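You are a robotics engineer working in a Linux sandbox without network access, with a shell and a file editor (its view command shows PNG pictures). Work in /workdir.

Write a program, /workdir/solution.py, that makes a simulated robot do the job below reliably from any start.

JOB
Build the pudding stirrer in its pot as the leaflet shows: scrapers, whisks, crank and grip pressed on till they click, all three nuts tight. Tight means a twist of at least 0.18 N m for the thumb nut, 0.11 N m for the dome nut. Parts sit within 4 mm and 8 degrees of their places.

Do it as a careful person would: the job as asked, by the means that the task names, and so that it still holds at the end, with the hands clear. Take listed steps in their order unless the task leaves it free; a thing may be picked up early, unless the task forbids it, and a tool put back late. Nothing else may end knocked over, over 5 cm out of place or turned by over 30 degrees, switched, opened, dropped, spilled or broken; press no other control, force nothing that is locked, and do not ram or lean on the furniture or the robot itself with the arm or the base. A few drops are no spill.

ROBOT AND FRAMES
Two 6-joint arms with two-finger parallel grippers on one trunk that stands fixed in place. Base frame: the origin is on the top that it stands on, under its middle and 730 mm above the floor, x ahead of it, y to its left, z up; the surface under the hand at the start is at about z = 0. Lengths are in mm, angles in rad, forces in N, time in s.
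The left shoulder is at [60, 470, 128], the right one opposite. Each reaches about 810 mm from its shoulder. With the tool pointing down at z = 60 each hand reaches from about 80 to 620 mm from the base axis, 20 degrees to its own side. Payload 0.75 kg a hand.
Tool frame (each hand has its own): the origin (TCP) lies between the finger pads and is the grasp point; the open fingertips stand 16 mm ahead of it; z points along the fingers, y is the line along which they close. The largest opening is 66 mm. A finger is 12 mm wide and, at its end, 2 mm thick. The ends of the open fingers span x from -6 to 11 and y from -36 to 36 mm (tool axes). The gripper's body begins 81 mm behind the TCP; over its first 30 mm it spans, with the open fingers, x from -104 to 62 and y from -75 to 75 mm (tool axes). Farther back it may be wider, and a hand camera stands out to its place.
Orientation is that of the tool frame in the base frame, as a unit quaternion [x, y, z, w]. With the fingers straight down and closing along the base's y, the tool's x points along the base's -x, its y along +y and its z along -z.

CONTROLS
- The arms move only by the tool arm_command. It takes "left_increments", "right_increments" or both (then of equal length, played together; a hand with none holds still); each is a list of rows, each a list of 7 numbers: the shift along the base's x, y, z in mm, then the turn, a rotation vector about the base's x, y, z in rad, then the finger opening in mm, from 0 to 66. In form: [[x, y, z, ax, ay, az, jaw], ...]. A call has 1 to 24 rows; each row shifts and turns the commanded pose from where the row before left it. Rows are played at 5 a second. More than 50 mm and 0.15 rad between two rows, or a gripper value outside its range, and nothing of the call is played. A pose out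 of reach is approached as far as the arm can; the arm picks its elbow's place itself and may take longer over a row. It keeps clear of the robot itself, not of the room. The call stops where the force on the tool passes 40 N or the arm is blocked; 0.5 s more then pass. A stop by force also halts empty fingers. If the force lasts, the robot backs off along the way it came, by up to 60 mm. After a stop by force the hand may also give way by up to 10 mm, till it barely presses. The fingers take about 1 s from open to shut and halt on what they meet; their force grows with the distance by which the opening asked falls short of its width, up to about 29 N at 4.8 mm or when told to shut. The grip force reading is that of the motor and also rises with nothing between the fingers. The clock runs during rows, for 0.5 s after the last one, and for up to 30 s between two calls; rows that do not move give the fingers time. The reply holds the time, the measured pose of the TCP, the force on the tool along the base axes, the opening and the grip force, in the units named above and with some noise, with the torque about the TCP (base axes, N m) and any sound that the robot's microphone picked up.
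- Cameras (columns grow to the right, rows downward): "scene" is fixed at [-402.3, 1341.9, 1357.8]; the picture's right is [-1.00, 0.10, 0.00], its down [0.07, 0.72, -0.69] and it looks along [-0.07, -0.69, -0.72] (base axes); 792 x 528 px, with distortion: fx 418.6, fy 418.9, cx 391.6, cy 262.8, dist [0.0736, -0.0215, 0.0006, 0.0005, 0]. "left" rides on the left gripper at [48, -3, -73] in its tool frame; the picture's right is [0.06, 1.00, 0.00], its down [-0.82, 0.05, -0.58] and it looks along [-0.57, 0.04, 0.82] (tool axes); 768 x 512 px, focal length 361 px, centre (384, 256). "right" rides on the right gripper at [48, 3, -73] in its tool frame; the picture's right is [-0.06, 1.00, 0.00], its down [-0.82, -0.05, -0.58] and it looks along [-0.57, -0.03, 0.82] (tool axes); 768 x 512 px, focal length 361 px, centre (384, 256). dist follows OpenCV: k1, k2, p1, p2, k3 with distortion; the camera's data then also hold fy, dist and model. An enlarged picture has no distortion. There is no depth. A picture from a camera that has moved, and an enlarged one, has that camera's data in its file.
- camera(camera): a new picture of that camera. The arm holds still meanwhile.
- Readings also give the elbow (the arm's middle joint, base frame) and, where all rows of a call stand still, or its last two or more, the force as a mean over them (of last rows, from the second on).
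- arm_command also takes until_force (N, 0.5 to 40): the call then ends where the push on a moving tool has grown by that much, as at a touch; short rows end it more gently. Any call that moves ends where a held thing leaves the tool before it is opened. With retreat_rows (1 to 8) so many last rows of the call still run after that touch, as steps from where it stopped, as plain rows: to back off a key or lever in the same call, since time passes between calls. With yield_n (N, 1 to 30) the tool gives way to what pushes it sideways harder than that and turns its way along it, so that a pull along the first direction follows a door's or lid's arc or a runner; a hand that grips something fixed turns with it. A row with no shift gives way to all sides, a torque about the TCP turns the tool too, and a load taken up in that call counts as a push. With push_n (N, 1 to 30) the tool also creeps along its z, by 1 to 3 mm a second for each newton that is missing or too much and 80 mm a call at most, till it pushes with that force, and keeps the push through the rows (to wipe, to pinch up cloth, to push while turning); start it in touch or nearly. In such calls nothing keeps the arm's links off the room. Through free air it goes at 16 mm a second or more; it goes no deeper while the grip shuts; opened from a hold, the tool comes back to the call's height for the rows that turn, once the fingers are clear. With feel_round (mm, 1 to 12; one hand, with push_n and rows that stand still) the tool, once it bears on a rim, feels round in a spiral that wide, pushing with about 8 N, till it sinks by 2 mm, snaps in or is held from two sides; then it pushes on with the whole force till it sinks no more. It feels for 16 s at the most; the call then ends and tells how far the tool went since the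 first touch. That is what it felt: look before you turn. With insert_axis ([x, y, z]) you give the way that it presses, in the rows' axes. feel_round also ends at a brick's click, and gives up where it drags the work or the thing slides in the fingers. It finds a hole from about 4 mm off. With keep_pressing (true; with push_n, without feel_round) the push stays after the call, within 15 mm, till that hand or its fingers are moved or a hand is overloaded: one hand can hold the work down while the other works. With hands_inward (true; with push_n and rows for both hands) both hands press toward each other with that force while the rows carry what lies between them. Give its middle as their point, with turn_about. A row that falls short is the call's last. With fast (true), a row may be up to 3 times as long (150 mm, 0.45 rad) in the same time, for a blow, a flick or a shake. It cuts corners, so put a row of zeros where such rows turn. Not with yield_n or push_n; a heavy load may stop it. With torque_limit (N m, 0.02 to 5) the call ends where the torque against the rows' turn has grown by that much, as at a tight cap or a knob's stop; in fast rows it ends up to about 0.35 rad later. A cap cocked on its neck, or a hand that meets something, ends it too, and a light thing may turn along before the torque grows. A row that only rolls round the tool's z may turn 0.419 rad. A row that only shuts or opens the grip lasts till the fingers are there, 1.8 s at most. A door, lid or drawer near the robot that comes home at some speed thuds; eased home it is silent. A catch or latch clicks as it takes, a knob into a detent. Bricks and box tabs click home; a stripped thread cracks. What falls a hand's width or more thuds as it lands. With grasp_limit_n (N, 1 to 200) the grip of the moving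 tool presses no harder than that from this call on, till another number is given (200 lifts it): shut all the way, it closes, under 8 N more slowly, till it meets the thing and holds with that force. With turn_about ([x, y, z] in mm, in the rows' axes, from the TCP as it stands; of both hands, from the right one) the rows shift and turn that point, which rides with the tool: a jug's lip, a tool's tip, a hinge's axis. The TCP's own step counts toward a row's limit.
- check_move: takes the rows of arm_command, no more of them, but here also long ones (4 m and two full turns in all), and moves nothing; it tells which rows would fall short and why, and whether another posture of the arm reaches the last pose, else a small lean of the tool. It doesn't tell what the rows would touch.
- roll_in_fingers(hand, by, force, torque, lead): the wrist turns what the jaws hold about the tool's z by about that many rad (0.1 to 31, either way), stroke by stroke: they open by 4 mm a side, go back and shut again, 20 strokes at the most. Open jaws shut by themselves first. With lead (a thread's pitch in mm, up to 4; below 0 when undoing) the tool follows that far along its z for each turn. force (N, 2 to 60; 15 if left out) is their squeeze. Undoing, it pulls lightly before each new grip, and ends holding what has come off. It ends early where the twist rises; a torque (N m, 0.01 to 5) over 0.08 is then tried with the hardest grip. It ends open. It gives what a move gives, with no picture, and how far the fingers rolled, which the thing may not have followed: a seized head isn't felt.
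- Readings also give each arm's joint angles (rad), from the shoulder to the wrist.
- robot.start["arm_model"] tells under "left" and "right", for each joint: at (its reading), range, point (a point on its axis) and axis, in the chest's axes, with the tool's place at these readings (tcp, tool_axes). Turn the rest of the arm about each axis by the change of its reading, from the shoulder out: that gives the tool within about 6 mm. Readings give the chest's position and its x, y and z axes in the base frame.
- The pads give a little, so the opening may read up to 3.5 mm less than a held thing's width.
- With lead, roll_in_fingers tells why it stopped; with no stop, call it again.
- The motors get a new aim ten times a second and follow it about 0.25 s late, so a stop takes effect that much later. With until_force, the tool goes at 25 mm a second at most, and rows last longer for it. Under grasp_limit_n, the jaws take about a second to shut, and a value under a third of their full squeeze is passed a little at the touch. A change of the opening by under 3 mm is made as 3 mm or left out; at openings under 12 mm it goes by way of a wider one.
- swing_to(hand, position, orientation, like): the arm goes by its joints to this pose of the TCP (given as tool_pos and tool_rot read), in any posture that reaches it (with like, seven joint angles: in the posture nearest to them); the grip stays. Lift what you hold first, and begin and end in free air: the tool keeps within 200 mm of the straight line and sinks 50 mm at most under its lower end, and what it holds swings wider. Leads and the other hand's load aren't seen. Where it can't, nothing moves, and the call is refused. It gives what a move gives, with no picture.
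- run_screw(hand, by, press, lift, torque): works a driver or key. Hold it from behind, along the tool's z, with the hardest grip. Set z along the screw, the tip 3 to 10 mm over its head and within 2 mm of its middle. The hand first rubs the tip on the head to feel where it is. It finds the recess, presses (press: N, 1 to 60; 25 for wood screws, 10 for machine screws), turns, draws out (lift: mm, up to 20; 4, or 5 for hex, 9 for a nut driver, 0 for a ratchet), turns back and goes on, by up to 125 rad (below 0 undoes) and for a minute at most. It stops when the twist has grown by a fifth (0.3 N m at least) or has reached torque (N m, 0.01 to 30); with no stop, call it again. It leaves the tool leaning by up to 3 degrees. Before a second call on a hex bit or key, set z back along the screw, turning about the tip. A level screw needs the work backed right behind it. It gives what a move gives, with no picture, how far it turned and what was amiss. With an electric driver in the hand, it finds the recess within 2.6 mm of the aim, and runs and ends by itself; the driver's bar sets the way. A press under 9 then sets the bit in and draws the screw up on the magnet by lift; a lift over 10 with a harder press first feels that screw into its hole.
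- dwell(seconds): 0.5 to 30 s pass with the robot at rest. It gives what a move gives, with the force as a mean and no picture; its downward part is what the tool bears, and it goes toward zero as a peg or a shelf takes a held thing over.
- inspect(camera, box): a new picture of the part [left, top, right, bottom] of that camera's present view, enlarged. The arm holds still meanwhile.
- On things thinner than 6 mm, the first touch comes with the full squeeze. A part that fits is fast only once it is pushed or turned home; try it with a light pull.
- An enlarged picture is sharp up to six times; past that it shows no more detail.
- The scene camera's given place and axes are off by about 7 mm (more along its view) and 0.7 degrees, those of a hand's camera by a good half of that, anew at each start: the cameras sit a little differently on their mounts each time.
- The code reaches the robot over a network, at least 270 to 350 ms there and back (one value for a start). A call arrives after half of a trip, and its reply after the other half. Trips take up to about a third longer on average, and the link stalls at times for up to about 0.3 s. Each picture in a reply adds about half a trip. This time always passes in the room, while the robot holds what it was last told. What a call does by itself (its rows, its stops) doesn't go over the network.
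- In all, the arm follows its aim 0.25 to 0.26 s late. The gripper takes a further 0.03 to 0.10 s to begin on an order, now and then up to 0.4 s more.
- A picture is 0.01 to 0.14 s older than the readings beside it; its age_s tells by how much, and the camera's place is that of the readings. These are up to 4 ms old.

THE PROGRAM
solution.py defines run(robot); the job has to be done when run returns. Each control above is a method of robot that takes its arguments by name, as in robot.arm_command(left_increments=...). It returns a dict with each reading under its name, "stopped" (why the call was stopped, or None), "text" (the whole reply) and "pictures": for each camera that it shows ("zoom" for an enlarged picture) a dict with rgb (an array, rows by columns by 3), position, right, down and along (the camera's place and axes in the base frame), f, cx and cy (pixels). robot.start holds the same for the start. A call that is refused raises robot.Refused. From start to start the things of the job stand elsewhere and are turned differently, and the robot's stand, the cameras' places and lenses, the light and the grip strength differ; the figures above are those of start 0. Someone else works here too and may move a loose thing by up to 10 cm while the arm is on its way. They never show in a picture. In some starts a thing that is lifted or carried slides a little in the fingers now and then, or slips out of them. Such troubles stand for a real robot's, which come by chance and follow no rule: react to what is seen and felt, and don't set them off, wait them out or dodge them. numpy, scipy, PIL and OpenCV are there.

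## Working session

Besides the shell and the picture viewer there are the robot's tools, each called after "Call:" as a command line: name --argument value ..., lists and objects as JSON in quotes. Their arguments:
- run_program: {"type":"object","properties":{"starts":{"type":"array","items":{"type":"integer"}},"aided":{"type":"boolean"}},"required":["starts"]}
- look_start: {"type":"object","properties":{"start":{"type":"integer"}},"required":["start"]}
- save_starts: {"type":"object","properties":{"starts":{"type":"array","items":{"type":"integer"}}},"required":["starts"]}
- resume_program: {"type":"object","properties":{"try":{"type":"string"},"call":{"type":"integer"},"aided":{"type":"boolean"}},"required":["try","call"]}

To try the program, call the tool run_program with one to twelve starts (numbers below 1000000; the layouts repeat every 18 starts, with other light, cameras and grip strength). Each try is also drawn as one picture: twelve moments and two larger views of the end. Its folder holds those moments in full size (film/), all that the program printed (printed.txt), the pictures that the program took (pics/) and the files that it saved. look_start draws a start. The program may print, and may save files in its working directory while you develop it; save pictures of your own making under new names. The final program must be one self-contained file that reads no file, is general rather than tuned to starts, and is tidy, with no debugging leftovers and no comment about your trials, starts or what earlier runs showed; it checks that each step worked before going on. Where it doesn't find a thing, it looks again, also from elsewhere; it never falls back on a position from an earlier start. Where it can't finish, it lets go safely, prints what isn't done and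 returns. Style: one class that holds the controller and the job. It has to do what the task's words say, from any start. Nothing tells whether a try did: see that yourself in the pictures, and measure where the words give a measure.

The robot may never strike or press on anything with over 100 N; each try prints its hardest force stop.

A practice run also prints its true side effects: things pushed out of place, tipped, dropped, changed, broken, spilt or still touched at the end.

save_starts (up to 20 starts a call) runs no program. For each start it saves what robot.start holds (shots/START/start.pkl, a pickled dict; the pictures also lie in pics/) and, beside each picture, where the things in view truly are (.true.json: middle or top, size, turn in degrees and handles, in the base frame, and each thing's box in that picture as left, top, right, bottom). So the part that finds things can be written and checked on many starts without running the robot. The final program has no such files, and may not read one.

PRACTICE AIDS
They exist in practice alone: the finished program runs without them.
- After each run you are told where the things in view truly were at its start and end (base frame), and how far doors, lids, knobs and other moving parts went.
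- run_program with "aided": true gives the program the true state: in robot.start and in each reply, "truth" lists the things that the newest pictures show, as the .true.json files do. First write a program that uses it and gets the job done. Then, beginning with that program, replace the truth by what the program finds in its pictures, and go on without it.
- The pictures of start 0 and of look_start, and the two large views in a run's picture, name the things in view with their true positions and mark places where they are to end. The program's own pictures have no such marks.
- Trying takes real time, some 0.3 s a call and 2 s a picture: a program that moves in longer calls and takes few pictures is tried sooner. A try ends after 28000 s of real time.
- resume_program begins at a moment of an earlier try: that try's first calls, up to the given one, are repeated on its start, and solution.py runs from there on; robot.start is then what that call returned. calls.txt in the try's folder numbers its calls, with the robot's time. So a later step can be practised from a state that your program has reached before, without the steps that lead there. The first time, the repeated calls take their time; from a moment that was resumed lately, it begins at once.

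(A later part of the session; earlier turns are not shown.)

```bash
cd /workdir && cat src/10_calibration.py src/30_fitting.py src/35_finding.py
```

```text
# ---------------------------------------------------------------- pictures

def lens(view):
    return np.array([[view.f, 0, view.centre[0]], [0, view.f, view.centre[1]], [0, 0, 1]])


def project(view, points):
    """Pixels of base-frame points."""
    local = apply(inverse(view.pose), points)
    return view.f * local[..., :2] / np.maximum(local[..., 2:], 1.0) + view.centre


def rays(view, pixels):
    """Base-frame directions through pixels."""
    flat = (np.asarray(pixels, float) - view.centre) / view.f
    return unit(np.concatenate([flat, np.ones_like(flat[..., :1])], -1) @ view.pose[:3, :3].T)


def onto_level(view, pixels, height):
    """Where the rays through pixels meet a level plane."""
    along, origin = rays(view, pixels), view.pose[:3, 3]
    return origin + along * ((height - origin[2]) / np.minimum(along[..., 2], -1e-3))[..., None]


def plane_to_pixels(view, plane):
    """The homography from a plane's x and y to a picture."""
    return lens(view) @ (inverse(view.pose) @ plane)[:3, [0, 1, 3]]


# ---------------------------------------------------------------- calibration on the leaflet

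def print_features(view, plane=None):
    """Features of a picture, taken from a square-on view of the plane where one is given."""
    grey = cv2.cvtColor(view.rgb, cv2.COLOR_RGB2GRAY)
    to_pixels = np.eye(3)
    if plane is not None:
        to_pixels = plane_to_pixels(view, plane) @ np.array([[0.7, 0, -280], [0, 0.7, -210], [0, 0, 1]])
        grey = cv2.warpPerspective(grey, to_pixels, (800, 600), flags=cv2.INTER_CUBIC | cv2.WARP_INVERSE_MAP)
    grey = cv2.convertScaleAbs(grey, alpha=200 / max(np.percentile(grey, 95), 20))
    keys, descriptors = cv2.SIFT_create(1000, contrastThreshold=0.02,
                                        enable_precise_upscale=True).detectAndCompute(grey, None)
    spots = np.array([key.pt for key in keys]).reshape(-1, 2)
    pixels = np.c_[spots, np.ones(len(spots))] @ to_pixels.T
    return SimpleNamespace(spots=spots, pixels=pixels[:, :2] / pixels[:, 2:], descriptors=descriptors)


def match_print(first, second, most=60):
    """Pixel pairs that show the same spots of one flat print in two pictures."""
    none = np.zeros((0, 2)), np.zeros((0, 2))
    if min(len(first.spots), len(second.spots)) < 30:
        return none
    matches = cv2.BFMatcher().knnMatch(first.descriptors, second.descriptors, k=2)
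    a, b = np.array([(best.queryIdx, best.trainIdx) for best, second_best in matches
                     if best.distance < 0.7 * second_best.distance], int).reshape(-1, 2).T
    moved = norm(first.pixels[a] - second.pixels[b]) > 3
    a, b = a[moved], b[moved]
    agree = cv2.findHomography(first.spots[a], second.spots[b], cv2.RANSAC, 1.2)[1] if len(a) >= 25 else None
    if agree is None or agree.sum() < 25:
        return none
    kept = np.random.default_rng(0).permutation(np.flatnonzero(agree))[:most]
    return first.pixels[a[kept]], second.pixels[b[kept]]


def locate_print(first, second):
    """The plane of the print that two pictures share, its z pointing away from them; or None."""
    a, b = match_print(print_features(first), print_features(second), 400)
    if len(a) < 40:
        return None
    cameras = [lens(view) @ inverse(view.pose)[:3] for view in (first, second)]
    points = cv2.triangulatePoints(*cameras, a.T, b.T)
    points = (points[:3] / points[3]).T
    middle = np.percentile(points, [5, 95], axis=0).mean(0)
    normal = np.linalg.svd(points - points.mean(0), full_matrices=False)[2][2]
    normal *= np.sign(normal @ (middle - first.pose[:3, 3]))
    across = unit(np.cross(normal, Z))
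    return pose(middle, np.c_[across, np.cross(normal, across), normal])


ARM_PRIOR = np.r_[np.radians([2, 1, 1, 4, 2, 2.5]), [3] * 3, np.radians([0.4] * 3), [2] * 3, np.radians([0.15] * 3)]


def adjusted(arm, errors):
    """An arm with errors of its joints, its camera's mount and its base put in."""
    return SimpleNamespace(side=arm.side, offset=errors[:6], mount=arm.given_mount @ nudge(errors[6:12]),
                           base=arm.shoulder @ nudge(errors[12:]))


def fit_arms(arms, views, pairs, plane):
    """The arms' errors that make all pictures agree on the print, and what misfit is left."""
    index = np.concatenate([np.tile([i, j], (len(a), 1)) for (i, j), (a, _) in pairs.items()])
    first, second = (np.concatenate([pair[k] for pair in pairs.values()]) for k in (0, 1))
    first = np.c_[first, np.ones(len(first))]
    scale = np.r_[ARM_PRIOR, ARM_PRIOR, 100, 0.3, 0.3]

    def misfit(guess):
        errors = guess * scale
        models = {hand: adjusted(arms[hand], part) for hand, part in zip(HANDS, errors[:-3].reshape(2, -1))}
        sheet = plane @ nudge((0, 0, *errors[-3:], 0))
        maps = np.array([lens(view) @ (inverse(true_tool(models[view.hand], view.joints) @ models[view.hand].mount)
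                                       @ sheet)[:3, [0, 1, 3]] for view in views])
        on_sheet = np.einsum("nij,nj->ni", np.linalg.inv(maps)[index[:, 0]], first)
        seen = np.einsum("nij,nj->ni", maps[index[:, 1]], on_sheet)
        return seen[:, :2] / seen[:, 2:] - second

    guess, weight = np.zeros(len(scale)), np.full(len(first), 0.1)
    for tolerance in (8.0, 2.0, 0.8, 0.6):
        guess = least_squares(lambda g: np.r_[(misfit(g) * weight[:, None]).ravel(), g], guess,
                              method="lm", x_scale=1.0, xtol=1e-3, ftol=1e-3).x
        left = norm(misfit(guess))
        weight = 0.7 / np.sqrt(1 + (left / tolerance) ** 2)
    return dict(zip(HANDS, (guess * scale)[:-3].reshape(2, -1))), np.median(left)


# ---------------------------------------------------------------- fitting shapes to pictures

# How far a pose may be off: three shifts, then three turns.
LOOSE, STANDING = (20, 20, 20, 0.5, 0.5, 0.5), (10, 10, 1.5, 0.015, 0.015, 0.2)
UNMOVED, THREADED = (1, 1, 1, 0.02, 0.02, 0.02), (2, 2, 1, 0.005, 0.005, 0.001)
HELD, RESTING = (2.5, 1.2, 1.5, 0.02, 0.12, 0.06), (10, 10, 4, 0.2, 0.2, 0.2)
LIKELY = 0.38


def prepared(view):
    """The picture as smoothed log brightness, and the edge strength that stands out from its grain."""
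    if not hasattr(view, "tones"):
        view.tones = cv2.GaussianBlur(np.log(view.rgb.astype(np.float32) + 20), (0, 0), 1.0)
        view.grain = max(3.0 * np.median(norm(np.diff(view.tones[::4], axis=1))), 0.02)
    return view.tones


def sample(image, pixels):
    pixels = pixels.astype(np.float32)
    return cv2.remap(image, pixels[..., 0], pixels[..., 1], cv2.INTER_LINEAR, borderMode=cv2.BORDER_REPLICATE)


def seen_edges(body, place, view, others=(), most=350):
    """The edge points of a placed body that a picture shows, with their pixels and normals there."""
    eye = view.pose[:3, 3]
    own_eye = apply(inverse(place), eye)
    facing = np.einsum("nkj,nj->nk", body.normals, own_eye - body.points) > 0
    chosen = np.flatnonzero((facing[:, 0] != facing[:, 1]) | (facing[:, 0] & body.sharp))
    pixels = project(view, apply(place, body.points[chosen]))
    chosen = chosen[((pixels > 3) & (pixels < PICTURE - 4)).all(1)]
    chosen = chosen[::len(chosen) // most + 1]
    for other, there in ((body, place), *others, *view.fingers):
        back = inverse(there)
        chosen = chosen[~hidden_by(other, apply(back @ place, body.points[chosen]), apply(back, eye))]
    points = apply(place, body.points[chosen])
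    pixels = project(view, points)
    along = project(view, points + 0.1 * body.tangents[chosen] @ place[:3, :3].T) - pixels
    scale = view.f / np.maximum(apply(inverse(view.pose), points)[:, 2], 1.0)
    return SimpleNamespace(points=points, pixels=pixels, normals=unit(along)[:, ::-1] * (1, -1), scale=scale,
                           weights=body.lengths[chosen] * norm(along) / (0.1 * scale), chosen=chosen)


def edge_candidates(view, edges, span):
    """Offsets and strengths of the picture's edges across each edge point."""
    steps = np.arange(-span, span + 1.0)
    across = edges.pixels[:, None] + steps[:, None] * edges.normals[:, None]
    aside = edges.normals[:, None, ::-1] * (2.0, -2.0)
    profile = sum(sample(prepared(view), across + side * aside) for side in (-1, 0, 1)) / 3
    slope = norm(profile[:, 2:] - profile[:, :-2]) / 2
    before, here, after = slope[:, :-2], slope[:, 1:-1], slope[:, 2:]
    peak = (here > before) & (here >= after)
    offsets = steps[2:-2] + peak * 0.5 * (after - before) / np.maximum(2 * here - before - after, 1e-9)
    return offsets, peak * here ** 2 / (here ** 2 + view.grain ** 2)


def fit_shape(body, place, views, others=(), reach=3.0, play=LOOSE, axes=None):
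    """Refine a pose on the pictures' edges; returns it with the share of edges that agree.

    play is how far the pose is expected to be off, along and about the given axes. Each
    picture may also slide a little, for what the calibration leaves over.
    """
    axes = np.eye(3) if axes is None else axes[:3, :3]
    stiffness = np.r_[1 / np.array(play, float) ** 2, np.full(2 * len(views), 1 / 0.25 ** 2)]
    total, score = np.zeros(len(stiffness)), 0.0
    for width in [reach / 1.8 ** k for k in range(9) if reach / 1.8 ** k > 0.3] + [0.22, 0.18]:
        middle, blocks = apply(place, body.middle), []
        for k, view in enumerate(views):
            edges = seen_edges(body, place, view, others)
            if len(edges.points) < 5:
                continue
            sight = edges.points - view.pose[:3, 3]
            normal = unit(np.cross(sight, edges.normals[:, ::-1] * (1, -1) @ view.pose[:3, :2].T))
            normal *= np.sign((normal * (edges.normals @ view.pose[:3, :2].T)).sum(1))[:, None]
            per_mm = ((project(view, edges.points + 0.1 * normal) - edges.pixels) * edges.normals).sum(1) / 0.1
            spread = np.maximum(width, 0.9 / per_mm)
            offsets, strengths = edge_candidates(view, edges, int(np.median(per_mm * (2.5 * spread + 0.6))) + 3)
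            rows = np.zeros((len(normal), len(total)))
            rows[:, :6] = np.c_[normal @ axes, np.cross(edges.points - middle, normal) @ axes]
            rows[:, 6 + 2 * k:8 + 2 * k] = edges.normals
            blocks.append((rows, offsets / per_mm[:, None], strengths, spread, edges.weights / edges.weights.sum()))
        if not blocks:
            return place, 0.0
        total_before, step = np.r_[total[:6], np.zeros(len(total) - 6)], np.r_[np.zeros(6), total[6:]]
        for _ in range(4):
            system, pull, scores = np.diag(stiffness), -stiffness * total_before, []
            for rows, offsets, strengths, spread, weights in blocks:
                likely = strengths * np.exp(-0.5 * ((offsets - (rows @ step)[:, None]) / spread[:, None]) ** 2)
                best = likely.argmax(1)[:, None]
                likely, offset = (np.take_along_axis(values, best, 1)[:, 0] for values in (likely, offsets))
                weight = 40 * weights * likely / (likely + 0.25) / spread ** 2
                system, pull = system + rows.T @ (rows * weight[:, None]), pull + rows.T @ (weight * offset)
                scores.append(weights @ likely)
            step, score = np.linalg.solve(system, pull), np.sum(scores) / len(views)
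        total = total_before + step
        place = pose(axes @ step[:3]) @ about(middle, turn(axes @ step[3:6])) @ place
    return place, score


# ---------------------------------------------------------------- finding shapes

CELL, LAYER, LAYERS = 2.5, 5.0, 28


def shown(view, points, screens=()):
    """Which points a picture shows from steeply above, past the fingers and other screening bodies."""
    eye, pixels = view.pose[:3, 3], project(view, points)
    seen = ((pixels > 3) & (pixels < PICTURE - 3)).all(1) & (unit(eye - points)[:, 2] > 0.72)
    for body, place in (*view.fingers, *screens):
        back = inverse(place)
        seen[seen] = ~hidden_by(body, apply(back, points[seen]), apply(back, eye))
    return seen


def crests(tones, grain, spread):
    """A picture's edges, blurred a little. Each is a complex number: its strength, and twice the angle of its normal."""
    edges = ((cv2.Sobel(tones, -1, 1, 0, scale=1 / 8) + 1j * cv2.Sobel(tones, -1, 0, 1, scale=1 / 8)) ** 2).sum(2)
    strength, angle = np.abs(edges), np.angle(edges) / 2
    here, across = np.dstack(np.indices(edges.shape)[::-1]), np.dstack([np.cos(angle), np.sin(angle)])
    edges *= (strength > sample(strength, here + across)) & (strength > sample(strength, here - across))
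    return ndimage.gaussian_filter(2.2 * spread * edges / (strength + grain ** 2), spread)


def tints(view):
    """By how much each spot of a picture is lighter than its surroundings, as logarithms of red, green and blue."""
    around = cv2.resize(cv2.medianBlur(np.ascontiguousarray(view.rgb[2::4, 2::4]), 21), tuple(PICTURE))
    return np.log((cv2.GaussianBlur(view.rgb.astype(np.float32), (0, 0), 1.0) + 4) / (around + np.float32(4)))


def laid_flat(view, screens):
    """A picture laid flat on the table round the spot under the camera: its weight there, its edges and its tints."""
    half, eye = 160, view.pose[:3, 3]
    plane = pose((*(eye[:2] - half * CELL), 0)) @ np.diag([CELL / 2, CELL / 2, 1, 1])
    tones, colours = (cv2.warpPerspective(picture, plane_to_pixels(view, plane), (4 * half, 4 * half),
                                          flags=cv2.INTER_LINEAR | cv2.WARP_INVERSE_MAP, borderMode=cv2.BORDER_REPLICATE)
                      for picture in (prepared(view), tints(view)))
    coarse = apply(plane, np.mgrid[:half // 2, :half // 2, :1].T.reshape(-1, 3) * 8 + (3, 3, 12))
    seen = ndimage.binary_erosion(shown(view, coarse, screens).reshape(half // 2, -1))
    weight = (seen * unit(eye - coarse)[:, 2].reshape(seen.shape) ** 4).repeat(4, 0).repeat(4, 1).astype(np.float32)
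    edges = crests(tones, 1.5 * view.grain, 1.4)[::2, ::2]
    edges -= ndimage.gaussian_filter(edges * weight, 7) / (ndimage.gaussian_filter(weight, 7) + 0.001)
    return np.dstack([np.ones_like(weight), edges.real, edges.imag, colours[::2, ::2]]) * weight[..., None]


def evidence(views, spots, screens):
    """The level edges and the tints that pictures agree on round some spots, for each layer of height."""
    low = spots[:, :2].min(0) - 40
    size = np.ceil((spots[:, :2].max(0) + 40 - low) / CELL).astype(int)
    sums = np.zeros((LAYERS, size[1], size[0], 6), np.float32)
    for view in views:
        flat, eye = laid_flat(view, screens), view.pose[:3, 3]
        for layer in range(LAYERS):
            scale = eye[2] / (eye[2] - layer * LAYER)
            warp = np.c_[scale * np.eye(2), scale * (low - eye[:2]) / CELL + len(flat) / 2]
            sums[layer] += cv2.warpAffine(flat, warp, tuple(size), flags=cv2.INTER_LINEAR | cv2.WARP_INVERSE_MAP)
    means = sums / (sums[..., :1] + 0.15)
    return SimpleNamespace(low=low, views=views, screens=screens, edges=means[..., 1] + 1j * means[..., 2],
                           tints=means[..., 3:])


def stencil(body, rest):
    """Evenly spread points on the edges that a resting body shows from above, and the headings of their normals."""
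    view = SimpleNamespace(pose=shift(z=1500) @ turn(np.pi * X), f=1500.0, centre=PICTURE / 2, fingers=[])
    edges = seen_edges(body, rest, view, most=2000)
    order = np.argsort(np.arctan2(*edges.points[:, :2].T))
    shares = np.cumsum(edges.weights[order])
    count = int(np.clip(shares[-1] / 4, 30, 90))
    chosen = order[np.searchsorted(shares, (np.arange(count) + 0.5) / count * shares[-1])]
    return edges.points[chosen], -np.arctan2(edges.normals[chosen, 1], edges.normals[chosen, 0])


@lru_cache(maxsize=None)
def core(kind):
    """Some points well inside a part."""
    body = BODIES[kind]
    points = np.random.default_rng(0).uniform(body.low, body.high, (3000, 3))
    return points[np.argsort(-np.minimum(depth_inside(body, points), 2.5), kind="stable")[:24]]


def rests(kind, floors):
    """The ways in which a part can lie with its middle over the origin: pairs of a pose and the yaws to turn that by."""
    body, symmetry = BODIES[kind], KINDS[kind].symmetry
    for tilt, floor in product(LOOKS[kind].tilts, floors):
        tilted = turn(np.radians(tilt) * X)
        period = 2 * np.pi if tilt % 180 else symmetry and 2 * np.pi / symmetry
        yield (shift(*-apply(tilted, body.middle)[:2], floor - apply(tilted, body.corners)[:, 2].min()) @ tilted,
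               np.linspace(0, period, int(period * body.radius / 5.5) + 1, endpoint=False))


def matches(field, kind, floors):
    """The poses of a part that agree best with the evidence, best first."""
    body, tint = BODIES[kind], LOOKS[kind].tint
    pad, (rows, columns) = int(body.radius / CELL) + 2, field.edges.shape[1:]

    @lru_cache(maxsize=None)
    def votes(layer, sector):
        values = (0.4 * np.clip(field.tints[layer] @ tint, -0.5, 1) if sector is None
                  else (field.edges[layer] * np.exp(-2j * np.pi * sector / 12)).real)
        return np.pad(np.round(100 * values).astype(np.int16), pad)

    def mean_vote(points, sectors):
        total = np.zeros((rows, columns), np.int16)
        for (x, y, z), sector in zip(np.round(points / (CELL, CELL, LAYER)).astype(int), sectors):
            total += votes(min(z, LAYERS - 1), sector)[pad + y:pad + y + rows, pad + x:pad + x + columns]
        return total / np.float32(len(points))

    best, which, places = np.zeros((rows, columns)), np.zeros((rows, columns), int), []
    for rest, yaws in rests(kind, floors):
        outline, normals = stencil(body, rest)
        for yaw in yaws:
            score = (mean_vote(apply(turn(yaw * Z), outline), np.round((normals + yaw) * 12 / np.pi).astype(int) % 12)
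                     + mean_vote(apply(turn(yaw * Z) @ rest, core(kind)), [None] * len(core(kind))))
            which[score > best] = len(places)
            best = np.maximum(best, score)
            places.append(turn(yaw * Z) @ rest)
    peaks = np.argwhere((best == ndimage.maximum_filter(best, 11)) & (best > 0))
    return [shift(*field.low + CELL * np.array([column, row])) @ places[which[row, column]]
            for row, column in peaks[np.argsort(-best[tuple(peaks.T)])[:100]]]


def sweep(kind, spot, views, floors, others):
    """Fit a part that lies anyhow near a spot; returns its pose and the share of edges that agree."""
    body, found = BODIES[kind], []
    steps = np.array(list(product(np.arange(-14, 15, 2), np.arange(-14, 15, 2), [0])))
    maps = [crests(prepared(view), view.grain, max(1.2 * view.f / norm(spot - view.pose[:3, 3]), 1.2)) for view in views]
    maps = [np.dstack([edges.real, edges.imag]) for edges in maps]
    offsets = [project(view, spot + steps) - project(view, spot) for view in views]
    for rest, yaws in rests(kind, floors):
        for yaw in yaws:
            place, scores = shift(*spot[:2]) @ turn(yaw * Z) @ rest, np.zeros(len(steps))
            for view, picture, offset in zip(views, maps, offsets):
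                edges = seen_edges(body, place, view, most=120)
                if len(edges.points) > 4:
                    angles = 2 * np.arctan2(*edges.normals.T[::-1])
                    weights = np.c_[np.cos(angles), np.sin(angles)] * edges.weights[:, None] / edges.weights.sum()
                    scores += np.tensordot(sample(picture, edges.pixels + offset[:, None]), weights)
            found.append((scores.max(), pose(steps[scores.argmax()]) @ place))
    guesses = []
    for _, place in sorted(found, key=lambda item: -item[0]):
        if len(guesses) < 4 and all(np.abs(place - other)[:3, :3].max() > 0.35 for other in guesses):
            guesses.append(place)
    return max((fit_shape(body, place, views, others, 3.5, RESTING) for place in guesses), key=lambda fit: fit[1])


def colour_score(kind, place, views):
    """How well the pictures show a part's colour where it is placed, up to 1."""
    inside = apply(place, core(kind))
    return np.mean([np.clip(sample(tints(view), project(view, inside)[None]) @ LOOKS[kind].tint, -0.5, 1) for view in views])


def overlaps(kind, place, others):
    """Whether a placed part would lie within one of some other placed bodies."""
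    return any((depth_inside(body, apply(inverse(there) @ place, core(kind))) > -4).mean() > 0.2 for body, there in others)


def candidates(field, kind, others, count):
    """Where a part may lie beside some other placed bodies: some pairs of score and pose, best first."""
    body, floors, found = BODIES[kind], LOOKS[kind].floors, []
    for place in [place for place in matches(field, kind, floors) if not overlaps(kind, place, others)][:count]:
        middle = apply(place, body.middle)
        views = sorted((view for view in field.views if shown(view, middle[None], field.screens)[0]),
                       key=lambda view: norm(view.pose[:3, 3] - middle))[:4]
        if views:
            place, score = (sweep(kind, middle, views, floors, ()) if len(LOOKS[kind].tilts) > 1
                            else fit_shape(body, place, views, (), 4.0, RESTING))
            found.append((score + 0.4 * colour_score(kind, place, views), place, score))
    return sorted((item for item in found if not overlaps(kind, item[1], others)), key=lambda item: -item[0])
```

```bash
cd /workdir && cat src/50_controller.py src/55_travel.py
```

```text
# ---------------------------------------------------------------- the controller and the job

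ATTEMPTS = 5


class Trouble(Exception):
    """A step did not work out."""


@dataclass(eq=False)
class Part:
    """A part as it was last seen; once it is fitted, it has a base and a seat on that."""
    kind: str
    place: np.ndarray
    base: object = None
    seat: np.ndarray = None


class StirrerBuilder:
    """Drives the robot and builds the stirrer."""

    def __init__(self, robot):
        self.robot = robot
        self.arms = {}
        for hand, side in zip(HANDS, (1, -1)):
            shoulder = pose(np.add(robot.start["arm_model"][hand]["point"][1], robot.start["chest position"]))
            self.arms[hand] = SimpleNamespace(side=side, shoulder=shoulder, base=shoulder, offset=np.zeros(6),
                                              lead=np.zeros(6), axis=-Z, jaw=OPEN, held=None, parked=False)
        self.parts, self.supports, self.fixtures, self.clicked = [], [], [], False
        self.take_readings(robot.start)
        for hand, arm in self.arms.items():
            arm.given_mount = inverse(read_tool(arm, arm.joints)) @ self.camera_pose(robot.start["pictures"][hand])
            arm.mount = arm.given_mount

    def note(self, text):
        print(f"{self.reply['clock']:6.0f} s  {text}")

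    # ------------------------------------------------------------ readings and pictures

    def take_readings(self, reply):
        """Keep a reply; the coarse joint angles are sharpened with the finer tool position."""
        self.reply = reply
        self.clicked |= any(line.startswith("heard") and ("snap" in line or "click" in line)
                            for line in reply["text"].splitlines())
        for hand, arm in self.arms.items():
            joints = np.delete(reply[hand + "_joint angles"], 2)
            tool = read_tool(arm, joints)
            told = pose(reply[hand + "_tool_pos"], Rotation.from_quat(reply[hand + "_tool_rot"]).as_matrix())
            weight = np.r_[[1 / 0.1] * 3, [1 / 0.001] * 3]
            gap = np.r_[told[:3, 3] - tool[:3, 3], rotation_between(tool, told)]
            system = np.vstack([jacobian(arm.side, joints) * weight[:, None], np.eye(6) / 0.0006])
            arm.joints = joints + np.linalg.lstsq(system, np.r_[gap * weight, np.zeros(6)], rcond=None)[0]
            arm.width = reply[hand + "_width"]
            arm.force = np.array(reply[hand + "_wrist_force"], float)

    def tool(self, hand):
        return true_tool(self.arms[hand], self.arms[hand].joints)

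    @staticmethod
    def camera_pose(picture):
        left, _, right = np.linalg.svd(np.c_[picture["right"], picture["down"], picture["along"]])
        return pose(picture["position"], left @ right)

    def photograph(self, hand, box=None):
        """A picture of a hand's camera, or an enlarged part of it, with its calibrated pose."""
        if box is None:
            picture = self.robot.camera(camera=hand)["pictures"][hand]
        else:
            picture = self.robot.inspect(camera=hand, box=[int(edge) for edge in box])["pictures"]["zoom"]
        arm = self.arms[hand]
        joints = solve_chain(arm.side, inverse(arm.shoulder) @ self.camera_pose(picture) @ inverse(arm.given_mount))
        joints = arm.joints if joints is None else arm.joints + wrap(joints - arm.joints)
        tool = true_tool(arm, joints)
        return SimpleNamespace(hand=hand, rgb=picture["rgb"], f=picture["f"], joints=joints, tool=tool,
                               centre=np.array([picture["cx"], picture["cy"]]) - 0.5, pose=tool @ arm.mount,
                               fingers=[(fingers(round(each.width)), tool if each is arm else self.tool(name))
                                        for name, each in self.arms.items()])

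    # ------------------------------------------------------------ motion

    def reaches(self, hand, *tools):
        return all(joints_for(self.arms[hand], tool) is not None for tool in tools)

    def straight_path(self, hand, goal, step, start=None):
        """Joint angles along a straight line to a tool pose, one set for each row."""
        arm = self.arms[hand]
        start = arm.joints if start is None else start
        end = joints_for(arm, goal)
        if end is None:
            raise Trouble(f"the {hand} hand cannot reach {np.round(goal[:3, 3])}")
        origin = true_tool(arm, start)[:3, 3]
        count = int(np.ceil(max(norm(goal[:3, 3] - origin) / step, np.abs(end - start).max() / 0.12, 0.01)))
        path = []
        for share in np.arange(1, count + 1) / count:
            swung = start + share * (end - start)
            between = pose(origin + share * (goal[:3, 3] - origin), true_tool(arm, swung)[:3, :3])
            joints = solve_chain(arm.side, inverse(arm.base) @ between)
            path.append(swung if joints is None else swung + wrap(joints - arm.offset - swung))
        return path

    def order(self, hand, rows, **options):
        """Send rows to an arm, keep track of the axis that they command, and notice a knock or a lost part."""
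        arm = self.arms[hand]
        for first in range(0, len(rows), 24):
            batch = [[*np.array(row, float).tolist(), float(arm.jaw)] for row in rows[first:first + 24]]
            self.take_readings(self.robot.arm_command(**{hand + "_increments": batch}, **options))
            stopped, read = self.reply["stopped"] or "", read_tool(arm, arm.joints)[:3, 2]
            last = re.search(r"row (\d+)", stopped)
            for row in batch[:int(last[1]) - 1] if last else batch:
                arm.axis = apply(turn(row[3:6]), arm.axis)
            if "measured one" in stopped or angle_between(arm.axis, read) > 0.08:
                arm.axis = read
            if stopped:
                arm.lead = np.zeros(6)
            if arm.held and (arm.width < 3 or "left the tool" in stopped):
                part, arm.held = arm.held, None
                part.place = self.tool(hand) @ arm.hold
                raise Trouble(f"the {part.kind} has slipped out of the fingers")
            if stopped and not options:
                raise Trouble(stopped)
            if stopped:
                return False
        return True

    def play(self, hand, path, rest=0, relax=False, **options):
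        """Run a joint path. Each joint's command leads by its friction band, so that it follows at once."""
        arm = self.arms[hand]
        lead, run, arm.parked = arm.lead, np.zeros(6), False
        last, command, rows = arm.joints, read_tool(arm, arm.joints + lead), []
        aims = []
        for joints in path:
            run = np.where(run * (joints - last) >= 0, run, 0) + joints - last
            lead = np.where(np.abs(run) > 0.0012, np.sign(run) * FRICTION_BAND, lead)
            aims.append(joints + lead)
            last = joints
        if relax:
            lead = lead * PITCH_JOINTS
            aims.append(last + lead)
        for aim in (read_tool(arm, joints) for joints in aims):
            row = np.r_[aim[:3, 3] - command[:3, 3], rotation_between(command, aim)]
            pieces = int(max(norm(row[:3]) / 49.5, norm(row[3:]) / 0.148)) + 1
            rows += [row / pieces] * pieces
            command = aim
        if self.order(hand, rows + [np.zeros(6)] * rest, **options):
            slack = np.clip(lead + last - arm.joints, -FRICTION_BAND, FRICTION_BAND)
            arm.lead = np.where(np.abs(run) > 0.006, lead, slack)

    def move(self, hand, *goals, step=45.0, rest=0, **options):
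        """Move along straight lines through tool poses."""
        path = []
        for goal in goals:
            path += self.straight_path(hand, goal, step, path[-1] if path else None)
        self.play(hand, path, rest, **options)

    def settle(self, hand, goal, point=(0, 0, 0), across=0.35, height=1.0, tries=6):
        """Bring a point on the tool to its place; tells how far sideways it is left off.

        Every try comes down along the same short stroke, so friction does the same each time.
        """
        arm = self.arms[hand]
        end = joints_for(arm, goal)
        if end is None:
            raise Trouble(f"the {hand} hand cannot reach {np.round(goal[:3, 3])}")
        for attempt in range(tries):
            self.play(hand, [end - share * STROKE for share in (1, 1, 0.6, 0.25, 0)], relax=True)
            tool = self.tool(hand)
            gap, twist = apply(goal, point) - apply(tool, point), rotation_between(tool, goal)
            if norm(gap[:2]) < across and abs(gap[2]) < height and norm(twist) < 0.015:
                break
            arm.lead = arm.lead + max(1 - 1 / (attempt + 1), 0.0) * (end - arm.joints)
        return norm(gap[:2])

    def slacken(self, hand):
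        """Take the lead off the joints, so that the hand does not creep on when it is shaken."""
        arm = self.arms[hand]
        self.order(hand, [-jacobian(arm.side, arm.joints) @ arm.lead])
        arm.lead = np.zeros(6)

    def set_jaw(self, hand, opening):
        self.arms[hand].jaw = min(opening, OPEN)
        self.order(hand, [np.zeros(6)])

    # ------------------------------------------------------------ calibration

    def looking_at(self, hand, target, eye, roll=0.0, row=170):
        """The tool pose that puts the camera at eye and shows target in a row of the picture."""
        mount = self.arms[hand].mount
        sight = unit(mount[:3, :3] @ (0, (row - 256) / 361, 1))
        along = unit(np.subtract(target, eye))
        yaw = heading(along)
        lean = np.arccos(-along[2]) - np.arctan2(-sight[0], sight[2])
        rotation = (turn(roll * along) @ tool_pose((0, 0, 0), yaw, lean))[:3, :3]
        return pose(eye - rotation @ mount[:3, 3], rotation)

    def find_leaflet(self):
        """The leaflet's plane, from two pictures taken side by side."""
        for hand, aim in (("left", 0.0), ("right", 0.0), ("left", 250.0), ("right", -250.0)):
            side, views = self.arms[hand].side, []
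            for y in (170 * side, 90 * side):
                self.move(hand, self.looking_at(hand, (620, aim, 130), np.array([270, y, 310]), row=130), rest=1)
                views.append(self.photograph(hand))
            plane = locate_print(*views)
            if plane is not None and 0.2 < -plane[2, 2] < 0.9:
                return hand, plane
            self.park(hand)
        raise Trouble("the leaflet is not to be seen")

    def calibration_poses(self, hand, plane, seed):
        """Reachable poses high over the table that see the leaflet with very different joint angles."""
        arm, random, found = self.arms[hand], np.random.default_rng(seed), []
        while len(found) < 150:
            eye = random.uniform((150, -60, 230), (430, 380, 420)) * (1, arm.side, 1)
            tool = self.looking_at(hand, plane[:3, 3], eye, random.uniform(-1.5, 1.5), random.uniform(90, 400))
            joints = joints_for(arm, tool)
            if (joints is not None and tool[2, 3] > 210 and tool[0, 3] < 450 and -tool[2, 2] > 0.35
                    and unit(plane[:3, 3] - eye) @ plane[:3, 2] > 0.65 and 0.5 < joints[4] < 2.0):
                found.append((joints, tool))
        chosen = [0]
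        spread = np.array([joints for joints, _ in found])
        spread /= spread.std(0)
        while len(chosen) < 12:
            chosen.append(np.argmax(norm(spread[:, None] - spread[chosen]).min(1)))
        return [tool for _, tool in sorted((found[k] for k in chosen), key=lambda item: item[0][5])]

    def calibrate(self):
        """Measure the errors of the joints' readings and of the cameras' mounts."""
        self.park("right")
        for attempt in range(3):
            first, plane = self.find_leaflet()
            views = []
            for hand in (first, OTHER[first]):
                for tool in self.calibration_poses(hand, plane, attempt):
                    self.move(hand, tool, rest=2)
                    views.append(self.photograph(hand))
                self.park(hand)
            features = [print_features(view, plane) for view in views]
            pairs = {(i, j): match_print(features[i], features[j])
                     for i, j in combinations(range(len(views)), 2) if j - i in (1, 2, 4, 7, 11, 16)}
            pairs = {key: pair for key, pair in pairs.items() if len(pair[0])}
            if len(pairs) >= 40:
                errors, misfit = fit_arms(self.arms, views, pairs, plane)
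                self.note(f"calibrated on {len(pairs)} pairs of pictures to {misfit:.2f} px")
                if misfit < 1.0:
                    for hand, arm in self.arms.items():
                        vars(arm).update(vars(adjusted(arm, errors[hand])))
                    return plane
        raise Trouble("the arms could not be calibrated on the leaflet")

    # ------------------------------------------------------------ keeping clear

    def obstacles(self, *but):
        """All that stands on the table and the boards, apart from some parts and from what the hands hold."""
        left_out = [*but, *(arm.held for arm in self.arms.values())]
        return self.fixtures + [(BULKS[part.kind], part.place) for part in self.parts if part not in left_out]

    def arm_bulk(self, hand, joints=None):
        """A hand's fingers, housing, forearm and load as placed bodies."""
        arm = self.arms[hand]
        tool, lines = chain(arm.side, (arm.joints if joints is None else joints) + arm.offset)
        elbow, along = lines[2, 0], unit(lines[4, 0] - lines[2, 0])
        forearm = pose(elbow, np.c_[np.cross(lines[2, 1], along), lines[2, 1], along])
        bulk = [(fingers(round(arm.width)), tool), (HOUSING, tool), (ARM_LINK, forearm)]
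        bulk += [(BULKS[arm.held.kind], tool @ arm.hold)] if arm.held else []
        return [(body, arm.base @ place) for body, place in bulk]

    def room(self, hand, tool, others, opening=None, enough=30.0):
        """How far a gripper at this pose keeps from other bodies."""
        opening = self.arms[hand].width if opening is None else opening
        return clearance(fingers(round(opening)), tool, others, clearance(HOUSING, tool, others, enough + 5) - 5)

    def is_free(self, hand, joints, others, margin):
        return all(clearance(body, place, others, margin) >= margin for body, place in self.arm_bulk(hand, joints))

    def travel(self, hand, goal, rest=0, alone=True):
        """Swing to a pose in free air, with the shoulder lifted on the way as far as obstacles ask."""
        arm = self.arms[hand]
        start, end = arm.joints, joints_for(arm, goal)
        if end is None:
            raise Trouble(f"the {hand} hand cannot reach {np.round(goal[:3, 3])}")
        others = self.supports + self.obstacles() + self.arm_bulk(OTHER[hand])
        for margin, lift in product((22.0,) if alone and not self.arms[OTHER[hand]].parked else (22.0, 12.0, 5.0),
                                    (0.0, 0.12, 0.25, 0.4, 0.6)):
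            stops = [start, start - lift * np.eye(6)[1], end - lift * np.eye(6)[1], end] if lift else [start, end]
            path = np.vstack([np.linspace(a, b, int(np.abs((b - a) / JOINT_STEP).max()) + 2)[1:]
                              for a, b in zip(stops, stops[1:])])
            away = np.minimum(np.abs((path - start) / JOINT_STEP).max(1), np.abs((path - end) / JOINT_STEP).max(1))
            if all(self.is_free(hand, joints, others, min(margin, 8 * far)) for joints, far in zip(path, away) if far):
                return self.play(hand, list(path), rest)
        if alone and not self.arms[OTHER[hand]].parked:
            self.park(OTHER[hand])
            return self.travel(hand, goal, rest)
        raise Trouble(f"the {hand} hand finds no free way to {np.round(goal[:3, 3])}")

    def park(self, hand):
        arm = self.arms[hand]
        if not arm.parked:
            self.travel(hand, tool_pose((270, 400 * arm.side, 270), -0.3 * arm.side), alone=False)
            arm.parked = True

    # ------------------------------------------------------------ looking

    def close_up(self, hand, body, place, margin=8.0):
        """An enlarged picture of a placed body from where the hand is; None if it is out of view."""
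        camera = SimpleNamespace(pose=self.tool(hand) @ self.arms[hand].mount, f=FOCAL, centre=PICTURE / 2)
        corners = apply(place, body.corners)
        pixels = project(camera, corners)
        margin *= FOCAL / norm(corners - camera.pose[:3, 3]).min()
        low, high = np.maximum(pixels.min(0) - margin, 0), np.minimum(pixels.max(0) + margin, PICTURE)
        if (high - low).min() < 10:
            return None
        size = PICTURE * np.clip(np.ceil(((high - low) / PICTURE).max() * 128), 22, 128) / 128
        corner = np.clip(np.round((low + high - size) / 2), 0, PICTURE - size)
        return self.photograph(hand, None if size[0] > 700 else (*corner, *(corner + size)))

    def viewpoints(self, hand, target, distance, slopes, screens, count):
        """Free poses that see a point past some screening bodies, from well spread directions."""
        arm, found, chosen = self.arms[hand], [], []
        for yaw, slope in product(np.arange(20) * np.pi / 10, np.radians(slopes)):
            sight = np.cos(slope) * level(yaw) - np.sin(slope) * Z
            for eye in (target - distance * sight, target - 1.3 * distance * sight):
                tool = self.looking_at(hand, target, eye, row=115)
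                joints = joints_for(arm, tool)
                if joints is not None and tool[0, 3] > 90 and tool[2, 3] > 95 and abs(joints[5]) < 2.2:
                    found.append(SimpleNamespace(tool=tool, joints=joints, sight=sight, eye=eye))
                    break
        others = self.obstacles() + self.arm_bulk(OTHER[hand])
        screens = [(body, place) for body, place in screens if depth_inside(body, apply(inverse(place), [target])) < -12]
        while found and len(chosen) < count:
            last = chosen[-1].joints if chosen else arm.joints
            best = max(found, key=lambda each: min([norm(each.sight - other.sight) for other in chosen] + [0.95])
                       - 0.004 * np.abs((each.joints - last) / JOINT_STEP).max())
            found = [each for each in found if each is not best]
            if self.is_free(hand, best.joints, others, 28.0) and not any(
                    hidden_by(body, apply(inverse(place), [target]), apply(inverse(place), best.eye))[0]
                    for body, place in screens):
                chosen.append(best)
        return [each.tool for each in chosen]

    def look_at(self, body, place, slopes, screens=(), count=3):
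        """Enlarged pictures of a placed body from several sides, by the nearest free hand."""
        target, views = apply(place, body.middle), []
        hand = min(HANDS, key=lambda each: norm(target - self.arms[each].base[:3, 3]) + 1000 * bool(self.arms[each].held))
        self.park(OTHER[hand])
        for tool in self.viewpoints(hand, target, max(215.0, 2.3 * body.radius), slopes, screens, count):
            self.travel(hand, tool, rest=2)
            views.append(self.close_up(hand, body, place, 12.0))
        return [view for view in views if view]
```

```bash
cd /workdir && cat src/60_measuring.py src/62_finding.py src/65_handling.py
```

```text
    # ------------------------------------------------------------ measuring parts

    def members(self, part):
        """A part and all that rides on it; the paddle turns freely, so it is no member of the pot."""
        return [part] + [member for other in self.parts if other.base is part and other.kind != "paddle"
                         for member in self.members(other)]

    def outline(self, part):
        """The shape of a part with its members."""
        members = self.members(part)
        return BODIES[part.kind] if len(members) == 1 else shape(
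            *[moved(BODIES[member.kind], inverse(part.place) @ member.place) for member in members], spacing=2)

    def neighbours(self, part):
        """The other parts that may hide some of a part."""
        body, members = BODIES[part.kind], self.members(part)
        return [(BODIES[other.kind], other.place) for other in self.parts if other not in members and
                norm((other.place - part.place)[:2, 3]) < 40 + 1.3 * (BODIES[other.kind].radius + body.radius)]

    def put(self, part, place):
        """Keep a new pose for a part, and move along what is fitted to it."""
        part.place = place
        if part.base:
            part.seat = inverse(part.base.place) @ place
        for other in self.parts:
            if other.base is part:
                self.put(other, place @ other.seat)

    def measure(self, part):
        """Look at a part from several sides; tells whether it is near the place where it was thought to be."""
        body, others = self.outline(part), self.neighbours(part)
        in_pot = norm((part.place - self.the("pot").place)[:2, 3]) < 70 and part.place[2, 3] < 60
        views = self.look_at(body, part.place, (55, 68, 80) if in_pot else (42, 58, 78), () if in_pot else others)
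        place, score = fit_shape(body, part.place, views, others, 5.0, STANDING if part.base or part.kind == "pot" else LOOSE)
        if score > LIKELY:
            self.put(part, place)
        return score > LIKELY

    def locate(self, part):
        """Measure where a part is, after a search if need be; tells how far off it was thought to be."""
        corners, before = BODIES[part.kind].corners, part.place
        if not self.measure(part):
            self.search(part)
        return norm((apply(part.place, corners).mean(0) - apply(before, corners).mean(0))[:2])

    def arrive(self, hand, part, tool):
        """Travel to a pose near a part, and make sure that the part has not been moved meanwhile."""
        arm, body = self.arms[hand], self.outline(part)
        self.travel(hand, tool, rest=2)
        if arm.held:
            arm.held.place = self.tool(hand) @ arm.hold
        view = self.close_up(hand, body, part.place)
        if not view or fit_shape(body, part.place, [view], self.neighbours(part), 1.5, UNMOVED)[1] < LIKELY:
            if self.locate(part) > 1.5:
                raise Trouble(f"the {part.kind} has been moved")
            self.travel(hand, tool, rest=2)

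    def measure_held(self, hand, *helpers):
        """Measure how a part sits in the fingers; tells how far off that was thought to be."""
        arm, tool = self.arms[hand], self.tool(hand)
        part, body = arm.held, BODIES[arm.held.kind]
        part.place = tool @ arm.hold
        views = [view for view in (self.close_up(each, body, part.place, 14.0) for each in (hand, *helpers)) if view]
        tool, others = views[0].tool, self.neighbours(part)
        fits = [fit_shape(body, tool @ arm.hold, views, others, 2.5, HELD, tool)]
        for slide, pitch in product((0, 5, 10), (0, 0.2, -0.2)) if fits[0][1] < 0.48 else ():
            guess = shift(z=slide) @ about(PAD, turn(pitch * Y)) @ arm.hold
            place, score = fit_shape(body, tool @ guess, views, others, 4.0, HELD, tool)
            fits.append((place, score - 0.05))
        part.place, score = max(fits, key=lambda fit: fit[1])
        if score < 0.3:
            raise Trouble(f"the {part.kind} does not sit in the fingers as it should")
        before, arm.hold = arm.hold, inverse(tool) @ part.place
        return norm((arm.hold - before)[:3, 3])

    # ------------------------------------------------------------ finding parts

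    def spots(self):
        """Points spread over all of the table that the hands reach."""
        points = np.array(list(product(range(60, 661, 20), range(-640, 641, 20), [12.0])))
        reach = np.min([norm((points - arm.base[:3, 3])[:, :2]) for arm in self.arms.values()], axis=0)
        return points[(reach > 110) & (reach < 680)]

    def overviews(self, spots, seed):
        """Pictures from high up, enough of them to show each of some spots three times."""
        random, options, chosen, views = np.random.default_rng(seed), [], [], []
        screens = self.fixtures + [(BODIES[part.kind], part.place) for part in self.parts if part.kind == "pot"]
        while len(options) < 500:
            hand, target, yaw = random.choice(HANDS), random.choice(spots), random.uniform(-np.pi, np.pi)
            eye = target + random.uniform(300, 430) * unit(Z - random.uniform(0.05, 0.6) * level(yaw))
            tool = self.looking_at(hand, target, eye, row=115)
            joints = joints_for(self.arms[hand], tool)
            if joints is not None and tool[0, 3] > 110 and tool[2, 3] > 215 and abs(joints[5]) < 1.8:
                view = SimpleNamespace(pose=tool @ self.arms[hand].mount, f=FOCAL, centre=PICTURE / 2,
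                                       fingers=[(fingers(OPEN), tool)])
                options.append(SimpleNamespace(hand=str(hand), tool=tool, joints=joints, seen=shown(view, spots, screens)))
        wanted = np.ones(len(spots))
        while options and len(chosen) < 26:
            best = max(options, key=lambda each: each.seen @ wanted)
            if best.seen @ wanted < 0.012 * len(spots):
                break
            options = [each for each in options if each is not best]
            if self.is_free(best.hand, best.joints, self.obstacles(), 40.0):
                chosen.append(best)
                options = [each for each in options if norm((each.tool - best.tool)[:3, 3]) > 45]
                wanted[best.seen] *= 0.4 * (wanted[best.seen] > 0.2)
        for hand, arm in self.arms.items():
            stops = [each for each in chosen if each.hand == hand]
            while stops:
                best = min(stops, key=lambda each: np.abs((each.joints - arm.joints) / JOINT_STEP).max())
                stops = [each for each in stops if each is not best]
                self.park(OTHER[hand])
                arm.jaw = arm.jaw if arm.held else OPEN
                self.travel(hand, best.tool, rest=2)
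                views.append(self.photograph(hand))
        return views

    # ------------------------------------------------------------ choosing grasps

    def effort(self, hand, *tools):
        """The worst strain over some tool poses; infinite if one is out of reach."""
        postures = [joints_for(self.arms[hand], tool) for tool in tools]
        return np.inf if any(joints is None for joints in postures) else max(map(strain, postures))

    def easiest(self, options, opening, others):
        """Of options (cost, hand, tool pose, ...), the cheapest once cramped room is counted in; or None."""
        best = None
        for cost, hand, tool, *rest in sorted(options, key=lambda option: option[0]):
            if cost >= (best[0] if best else np.inf):
                break
            room = self.room(hand, tool, others, opening, enough=10)
            if room > -1 and cost + 0.15 * (10 - room) < (best[0] if best else np.inf):
                best = cost + 0.15 * (10 - room), hand, tool, *rest
        return best

    def easiest_of(self, tools, opening, others):
        """The hand and the tool pose that suit best for coming in along the fingers."""
        best = self.easiest([(self.effort(hand, tool, tool @ shift(z=-45)), hand, tool)
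                             for hand, tool in product(HANDS, tools)], opening, others)
        if best is None:
            raise Trouble(f"no hand gets to {np.round(tools[0][:3, 3])}")
        return best[1:]

    def best_seat(self, hand, part, hold, job):
        """The cost of fitting a part with this hold, and the seat on its base that costs least."""
        sizes = KINDS[part.kind]
        seats = job.seats if angle_between(hold[:3, 2], -Z) < 0.65 else []
        tools = [(job.base.place @ seat @ inverse(hold), seat) for seat in seats]
        best = self.easiest([(self.effort(hand, tool, shift(z=sizes.clear) @ tool), hand, tool, seat)
                             for tool, seat in tools], sizes.width + 8, self.obstacles(part))
        return (best[0], best[3]) if best else (np.inf, None)

    def choose_grasp(self, part, job):
        """The hand, tool pose and opening to take a part with; best is a hold that also serves to fit it."""
        kind, found = part.kind, []
        for way, pitch in product(("top", "side", "bottom"), PITCHES):
            for grasp in holds(kind, way, pitch):
                tool = part.place @ grasp
                lean = angle_between(tool[:3, 2], -Z)
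                for hand in HANDS if lean < 0.75 else ():
                    cost = self.effort(hand, tool, shift(z=30) @ tool @ shift(z=-15)) + lean + 4 * abs(pitch)
                    if cost < np.inf:
                        found.append((cost, hand, tool))
        others, best = self.obstacles(part), (np.inf, None, None, None)
        for cost, hand, tool in sorted(found, key=lambda item: item[0])[:160]:
            if cost >= best[0]:
                break
            span = span_between(kind, inverse(tool) @ part.place)
            sunk = 2.0 - min(self.room(hand, tool, self.supports, opening, enough=2) for opening in (span, span + 20))
            tool = tool @ shift(z=-np.clip(sunk, 0, 4))
            rooms = {opening: min(self.room(hand, tool @ shift(z=-back), others, opening, enough=8) for back in (0, 20, 45))
                     for opening in (span + 20, span + 10)}
            opening = max(rooms, key=lambda each: rooms[each] + 0.1 * each)
            cost += 0.3 * (8 - rooms[opening]) + 3 * max(-rooms[opening], 0) + max(sunk - 1, 0) + 3 * max(sunk - 4, 0)
            if job and cost < best[0]:
                cost += min(self.best_seat(hand, part, inverse(tool) @ part.place, job)[0], 6)
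            if cost < best[0]:
                best = cost, hand, tool, opening
        if best[1] is None:
            raise Trouble(f"no hand can take the {kind} where it lies")
        return best[1:]

    # ------------------------------------------------------------ taking, passing and putting down

    def close_in(self, hand, tool):
        """Come in along the open fingers, and shut them."""
        self.move(hand, tool @ shift(z=-12), step=15)
        self.settle(hand, tool, PAD, across=1.1, height=1.1)
        self.set_jaw(hand, 0.0)

    def take_hold(self, hand, part):
        """Check that the shut fingers have a part between them, and keep how it sits."""
        arm = self.arms[hand]
        hold = squeezed(part.kind, inverse(self.tool(hand)) @ part.place)
        if not span_between(part.kind, hold, 13) - 6 < arm.width + PAD_GIVE < span_between(part.kind, hold) + 4:
            raise Trouble(f"the fingers have not got hold of the {part.kind}")
        arm.held, arm.hold = part, hold

    def let_go(self, hand, extra=10.0, back=45.0):
        """Open the fingers a little and draw them off."""
        arm, tool = self.arms[hand], self.tool(hand)
        if arm.held:
            arm.held.place, arm.held = tool @ arm.hold, None
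        self.set_jaw(hand, arm.width + extra)
        backs = [far for far in (back, back / 2, back / 4) if self.reaches(hand, tool @ shift(z=-far))]
        self.move(hand, tool @ shift(z=-max(backs, default=0)), step=10)

    def pick(self, part, job=None):
        """Take up a part; tells with which hand."""
        self.locate(part)
        hand, tool, opening = self.choose_grasp(part, job)
        self.park(OTHER[hand])
        self.arms[hand].jaw = opening
        self.arrive(hand, part, tool @ shift(z=-45))
        self.close_in(hand, tool)
        self.take_hold(hand, part)
        self.move(hand, shift(z=30) @ tool @ shift(z=-15), step=10, rest=1)
        self.measure_held(hand)
        return hand

    def plan_hand_over(self, giver, job):
        """The giver's pose, and the other hand's hold and opening, for taking a part from its top."""
        taker, arm = OTHER[giver], self.arms[giver]
        part, others, grasps, found = arm.held, self.obstacles(), [], []
        opening = KINDS[part.kind].width + 18
        giving = [(fingers(round(arm.width)), inverse(arm.hold)), (HOUSING, inverse(arm.hold))]
        for pitch in PITCHES:
            options = holds(part.kind, "top", pitch)
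            cost = 4 * abs(pitch) + min(self.best_seat(taker, part, inverse(options[0]), job)[0], 6)
            rooms = [self.room(taker, grasp, giving, opening, enough=9) for grasp in options]
            grasps += [(cost + 0.4 * (9 - room), grasp) for room, grasp in zip(rooms, options) if room > 0]
        grasps = sorted(grasps, key=lambda item: item[0])[:16]
        for (x, z), yaw, lean, roll in product(((360, 190), (350, 240), (290, 300)), (0, 0.5, -0.5, 1, -1),
                                               (0.3, 0.6, 0.9, 1.2, 1.5), range(12)):
            tool = tool_pose((x, 0, z), yaw - arm.side * np.pi / 2, lean) @ turn(roll * np.pi / 6 * Z)
            top = (tool @ arm.hold)[:3, 2]
            cost = self.effort(giver, tool, tool @ shift(z=-60)) if top[2] > -0.1 and top[1] * arm.side < 0 else np.inf
            for extra, grasp in grasps if cost < 3 else ():
                goal = tool @ arm.hold @ grasp
                found.append((cost + extra - 0.3 * top[2] + z / 300 + self.effort(taker, goal, goal @ shift(z=-60)),
                              tool, grasp))
        for cost, tool, grasp in sorted(found, key=lambda item: item[0])[:400]:
            giving = joints_for(arm, tool)
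            taking = [joints_for(self.arms[taker], tool @ arm.hold @ grasp @ shift(z=-back)) for back in (0, 55)]
            if (cost < np.inf and self.is_free(giver, giving, others, 30) and self.is_free(taker, taking[0], others, 25)
                    and self.is_free(taker, taking[1], others + self.arm_bulk(giver, giving), 14)):
                return tool, grasp, opening
        raise Trouble(f"the {part.kind} cannot be passed on")

    def hand_over(self, giver, job):
        """Pass a part to the other hand, which takes it from its top; tells that hand."""
        taker, arm = OTHER[giver], self.arms[giver]
        part = arm.held
        self.park(taker)
        tool, grasp, self.arms[taker].jaw = self.plan_hand_over(giver, job)
        self.travel(giver, tool, rest=3)
        self.measure_held(giver)
        self.travel(taker, part.place @ grasp @ shift(z=-55), rest=2, alone=False)
        self.measure_held(giver, taker)
        self.close_in(taker, part.place @ grasp)
        self.take_hold(taker, part)
        self.let_go(giver, 24, 60)
        self.measure_held(taker, giver)
        self.park(giver)
        return taker

    def gap(self, hand, seat):
        """How far the held part is over a seat, by the hand's readings."""
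        return (self.tool(hand) @ self.arms[hand].hold - seat)[2, 3]

    def lower(self, hand, seat, beyond=2.0):
        """Lower the held part toward a seat until it bears; tells how far over the seat it is then."""
        gap = self.gap(hand, seat)
        for _ in range(5):
            self.move(hand, shift(z=-beyond) @ seat @ inverse(self.arms[hand].hold), step=4, until_force=8)
            before, gap = gap, self.gap(hand, seat)
            if not self.reply["stopped"] or gap > before - 1.5:
                break
        return gap

    def floor(self, points):
        """The height of the table or board under points."""
        points = np.c_[np.reshape(points, (-1, 3))[:, :2], np.full(np.size(points) // 3, 2.0)]
        return np.max([np.where(depth_inside(body, apply(inverse(place), points)) > 0, body.high[2], 0.0)
                       for body, place in self.supports], axis=0)

    def set_down(self, hand, taker, keep_off=()):
        """Put the held part on a free level spot, where some hand can easily take it again."""
        arm = self.arms[hand]
        body, others, found = BULKS[arm.held.kind], [*self.obstacles(), *keep_off], []
        resting = tool_pose((0, 0, 0), 0) @ arm.hold
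        axis = resting[:3, 2]
        resting = swing(axis, axis * ((0, 0, 1) if abs(axis[2]) > 0.7 else (1, 1, 0))) @ resting
        resting = shift(*-apply(resting, body.middle)[:2], -apply(resting, body.corners)[:, 2].min()) @ resting
        for x, y in product(range(130, 471, 20), range(-400, 401, 25)):
            heights = self.floor(circle(body.radius + 10, 0, (x, y)))
            reach = self.effort(taker, *[tool_pose((x, y, z), -self.arms[taker].side * 1.2) for z in (20, 110)])
            for k in range(8) if np.ptp(heights) < 1 else ():
                spot = shift(x, y, heights[0]) @ turn(k * np.pi / 4 * Z) @ resting
                tool = spot @ inverse(arm.hold)
                found.append((min(reach, 9) + self.effort(hand, tool, shift(z=45) @ tool)
                              + norm((tool - self.tool(hand))[:2, 3]) / 400, spot, tool))
        for cost, spot, tool in sorted(found, key=lambda item: item[0]):
            if cost < np.inf and clearance(body, spot, others, 40) >= 40 and self.room(hand, tool, others, OPEN) >= 20:
                self.travel(hand, shift(z=45) @ tool)
                self.move(hand, shift(z=10) @ tool, step=12)
                self.lower(hand, spot, 6.0)
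                return self.let_go(hand, 16)
        raise Trouble(f"there is no free spot for the {arm.held.kind}")

    def fetch(self, part, job):
        """Get a part into a hand that can fit it, by way of the other hand or the table; tells the hand and seat."""
        for _ in range(3):
            hand = next((hand for hand in HANDS if self.arms[hand].held is part), None) or self.pick(part, job)
            if angle_between(self.arms[hand].hold[:3, 2], -Z) > 0.75:
                hand = self.hand_over(hand, job)
            seat = self.best_seat(hand, part, self.arms[hand].hold, job)[1]
            if seat is not None:
                return hand, seat
            self.set_down(hand, min(HANDS, key=lambda each: min(
                norm((job.base.place @ seat - self.arms[each].base)[:2, 3]) for seat in job.seats)))
        raise Trouble(f"the {part.kind} cannot be got into a hold that serves")

    def draw_back(self, keep):
        """After trouble, bring both hands up and away; unless they are to keep it, they put down what they hold."""
        for hand in sorted(HANDS, key=lambda each: bool(self.arms[each].held)):
            arm = self.arms[hand]
            for _ in range(3):
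                try:
                    if arm.held and not arm.parked:
                        rises = [shift(z=rise) @ self.tool(hand) for rise in (70, 45, 20, 0)]
                        self.move(hand, next((tool for tool in rises if self.reaches(hand, tool)), rises[-1]), step=10)
                    elif not arm.parked:
                        self.let_go(hand, 10 if arm.jaw < 1 else 0)
                    if arm.held and not keep:
                        self.set_down(hand, hand)
                    self.park(hand)
                    break
                except (Trouble, self.robot.Refused) as trouble:
                    self.note(trouble)
```

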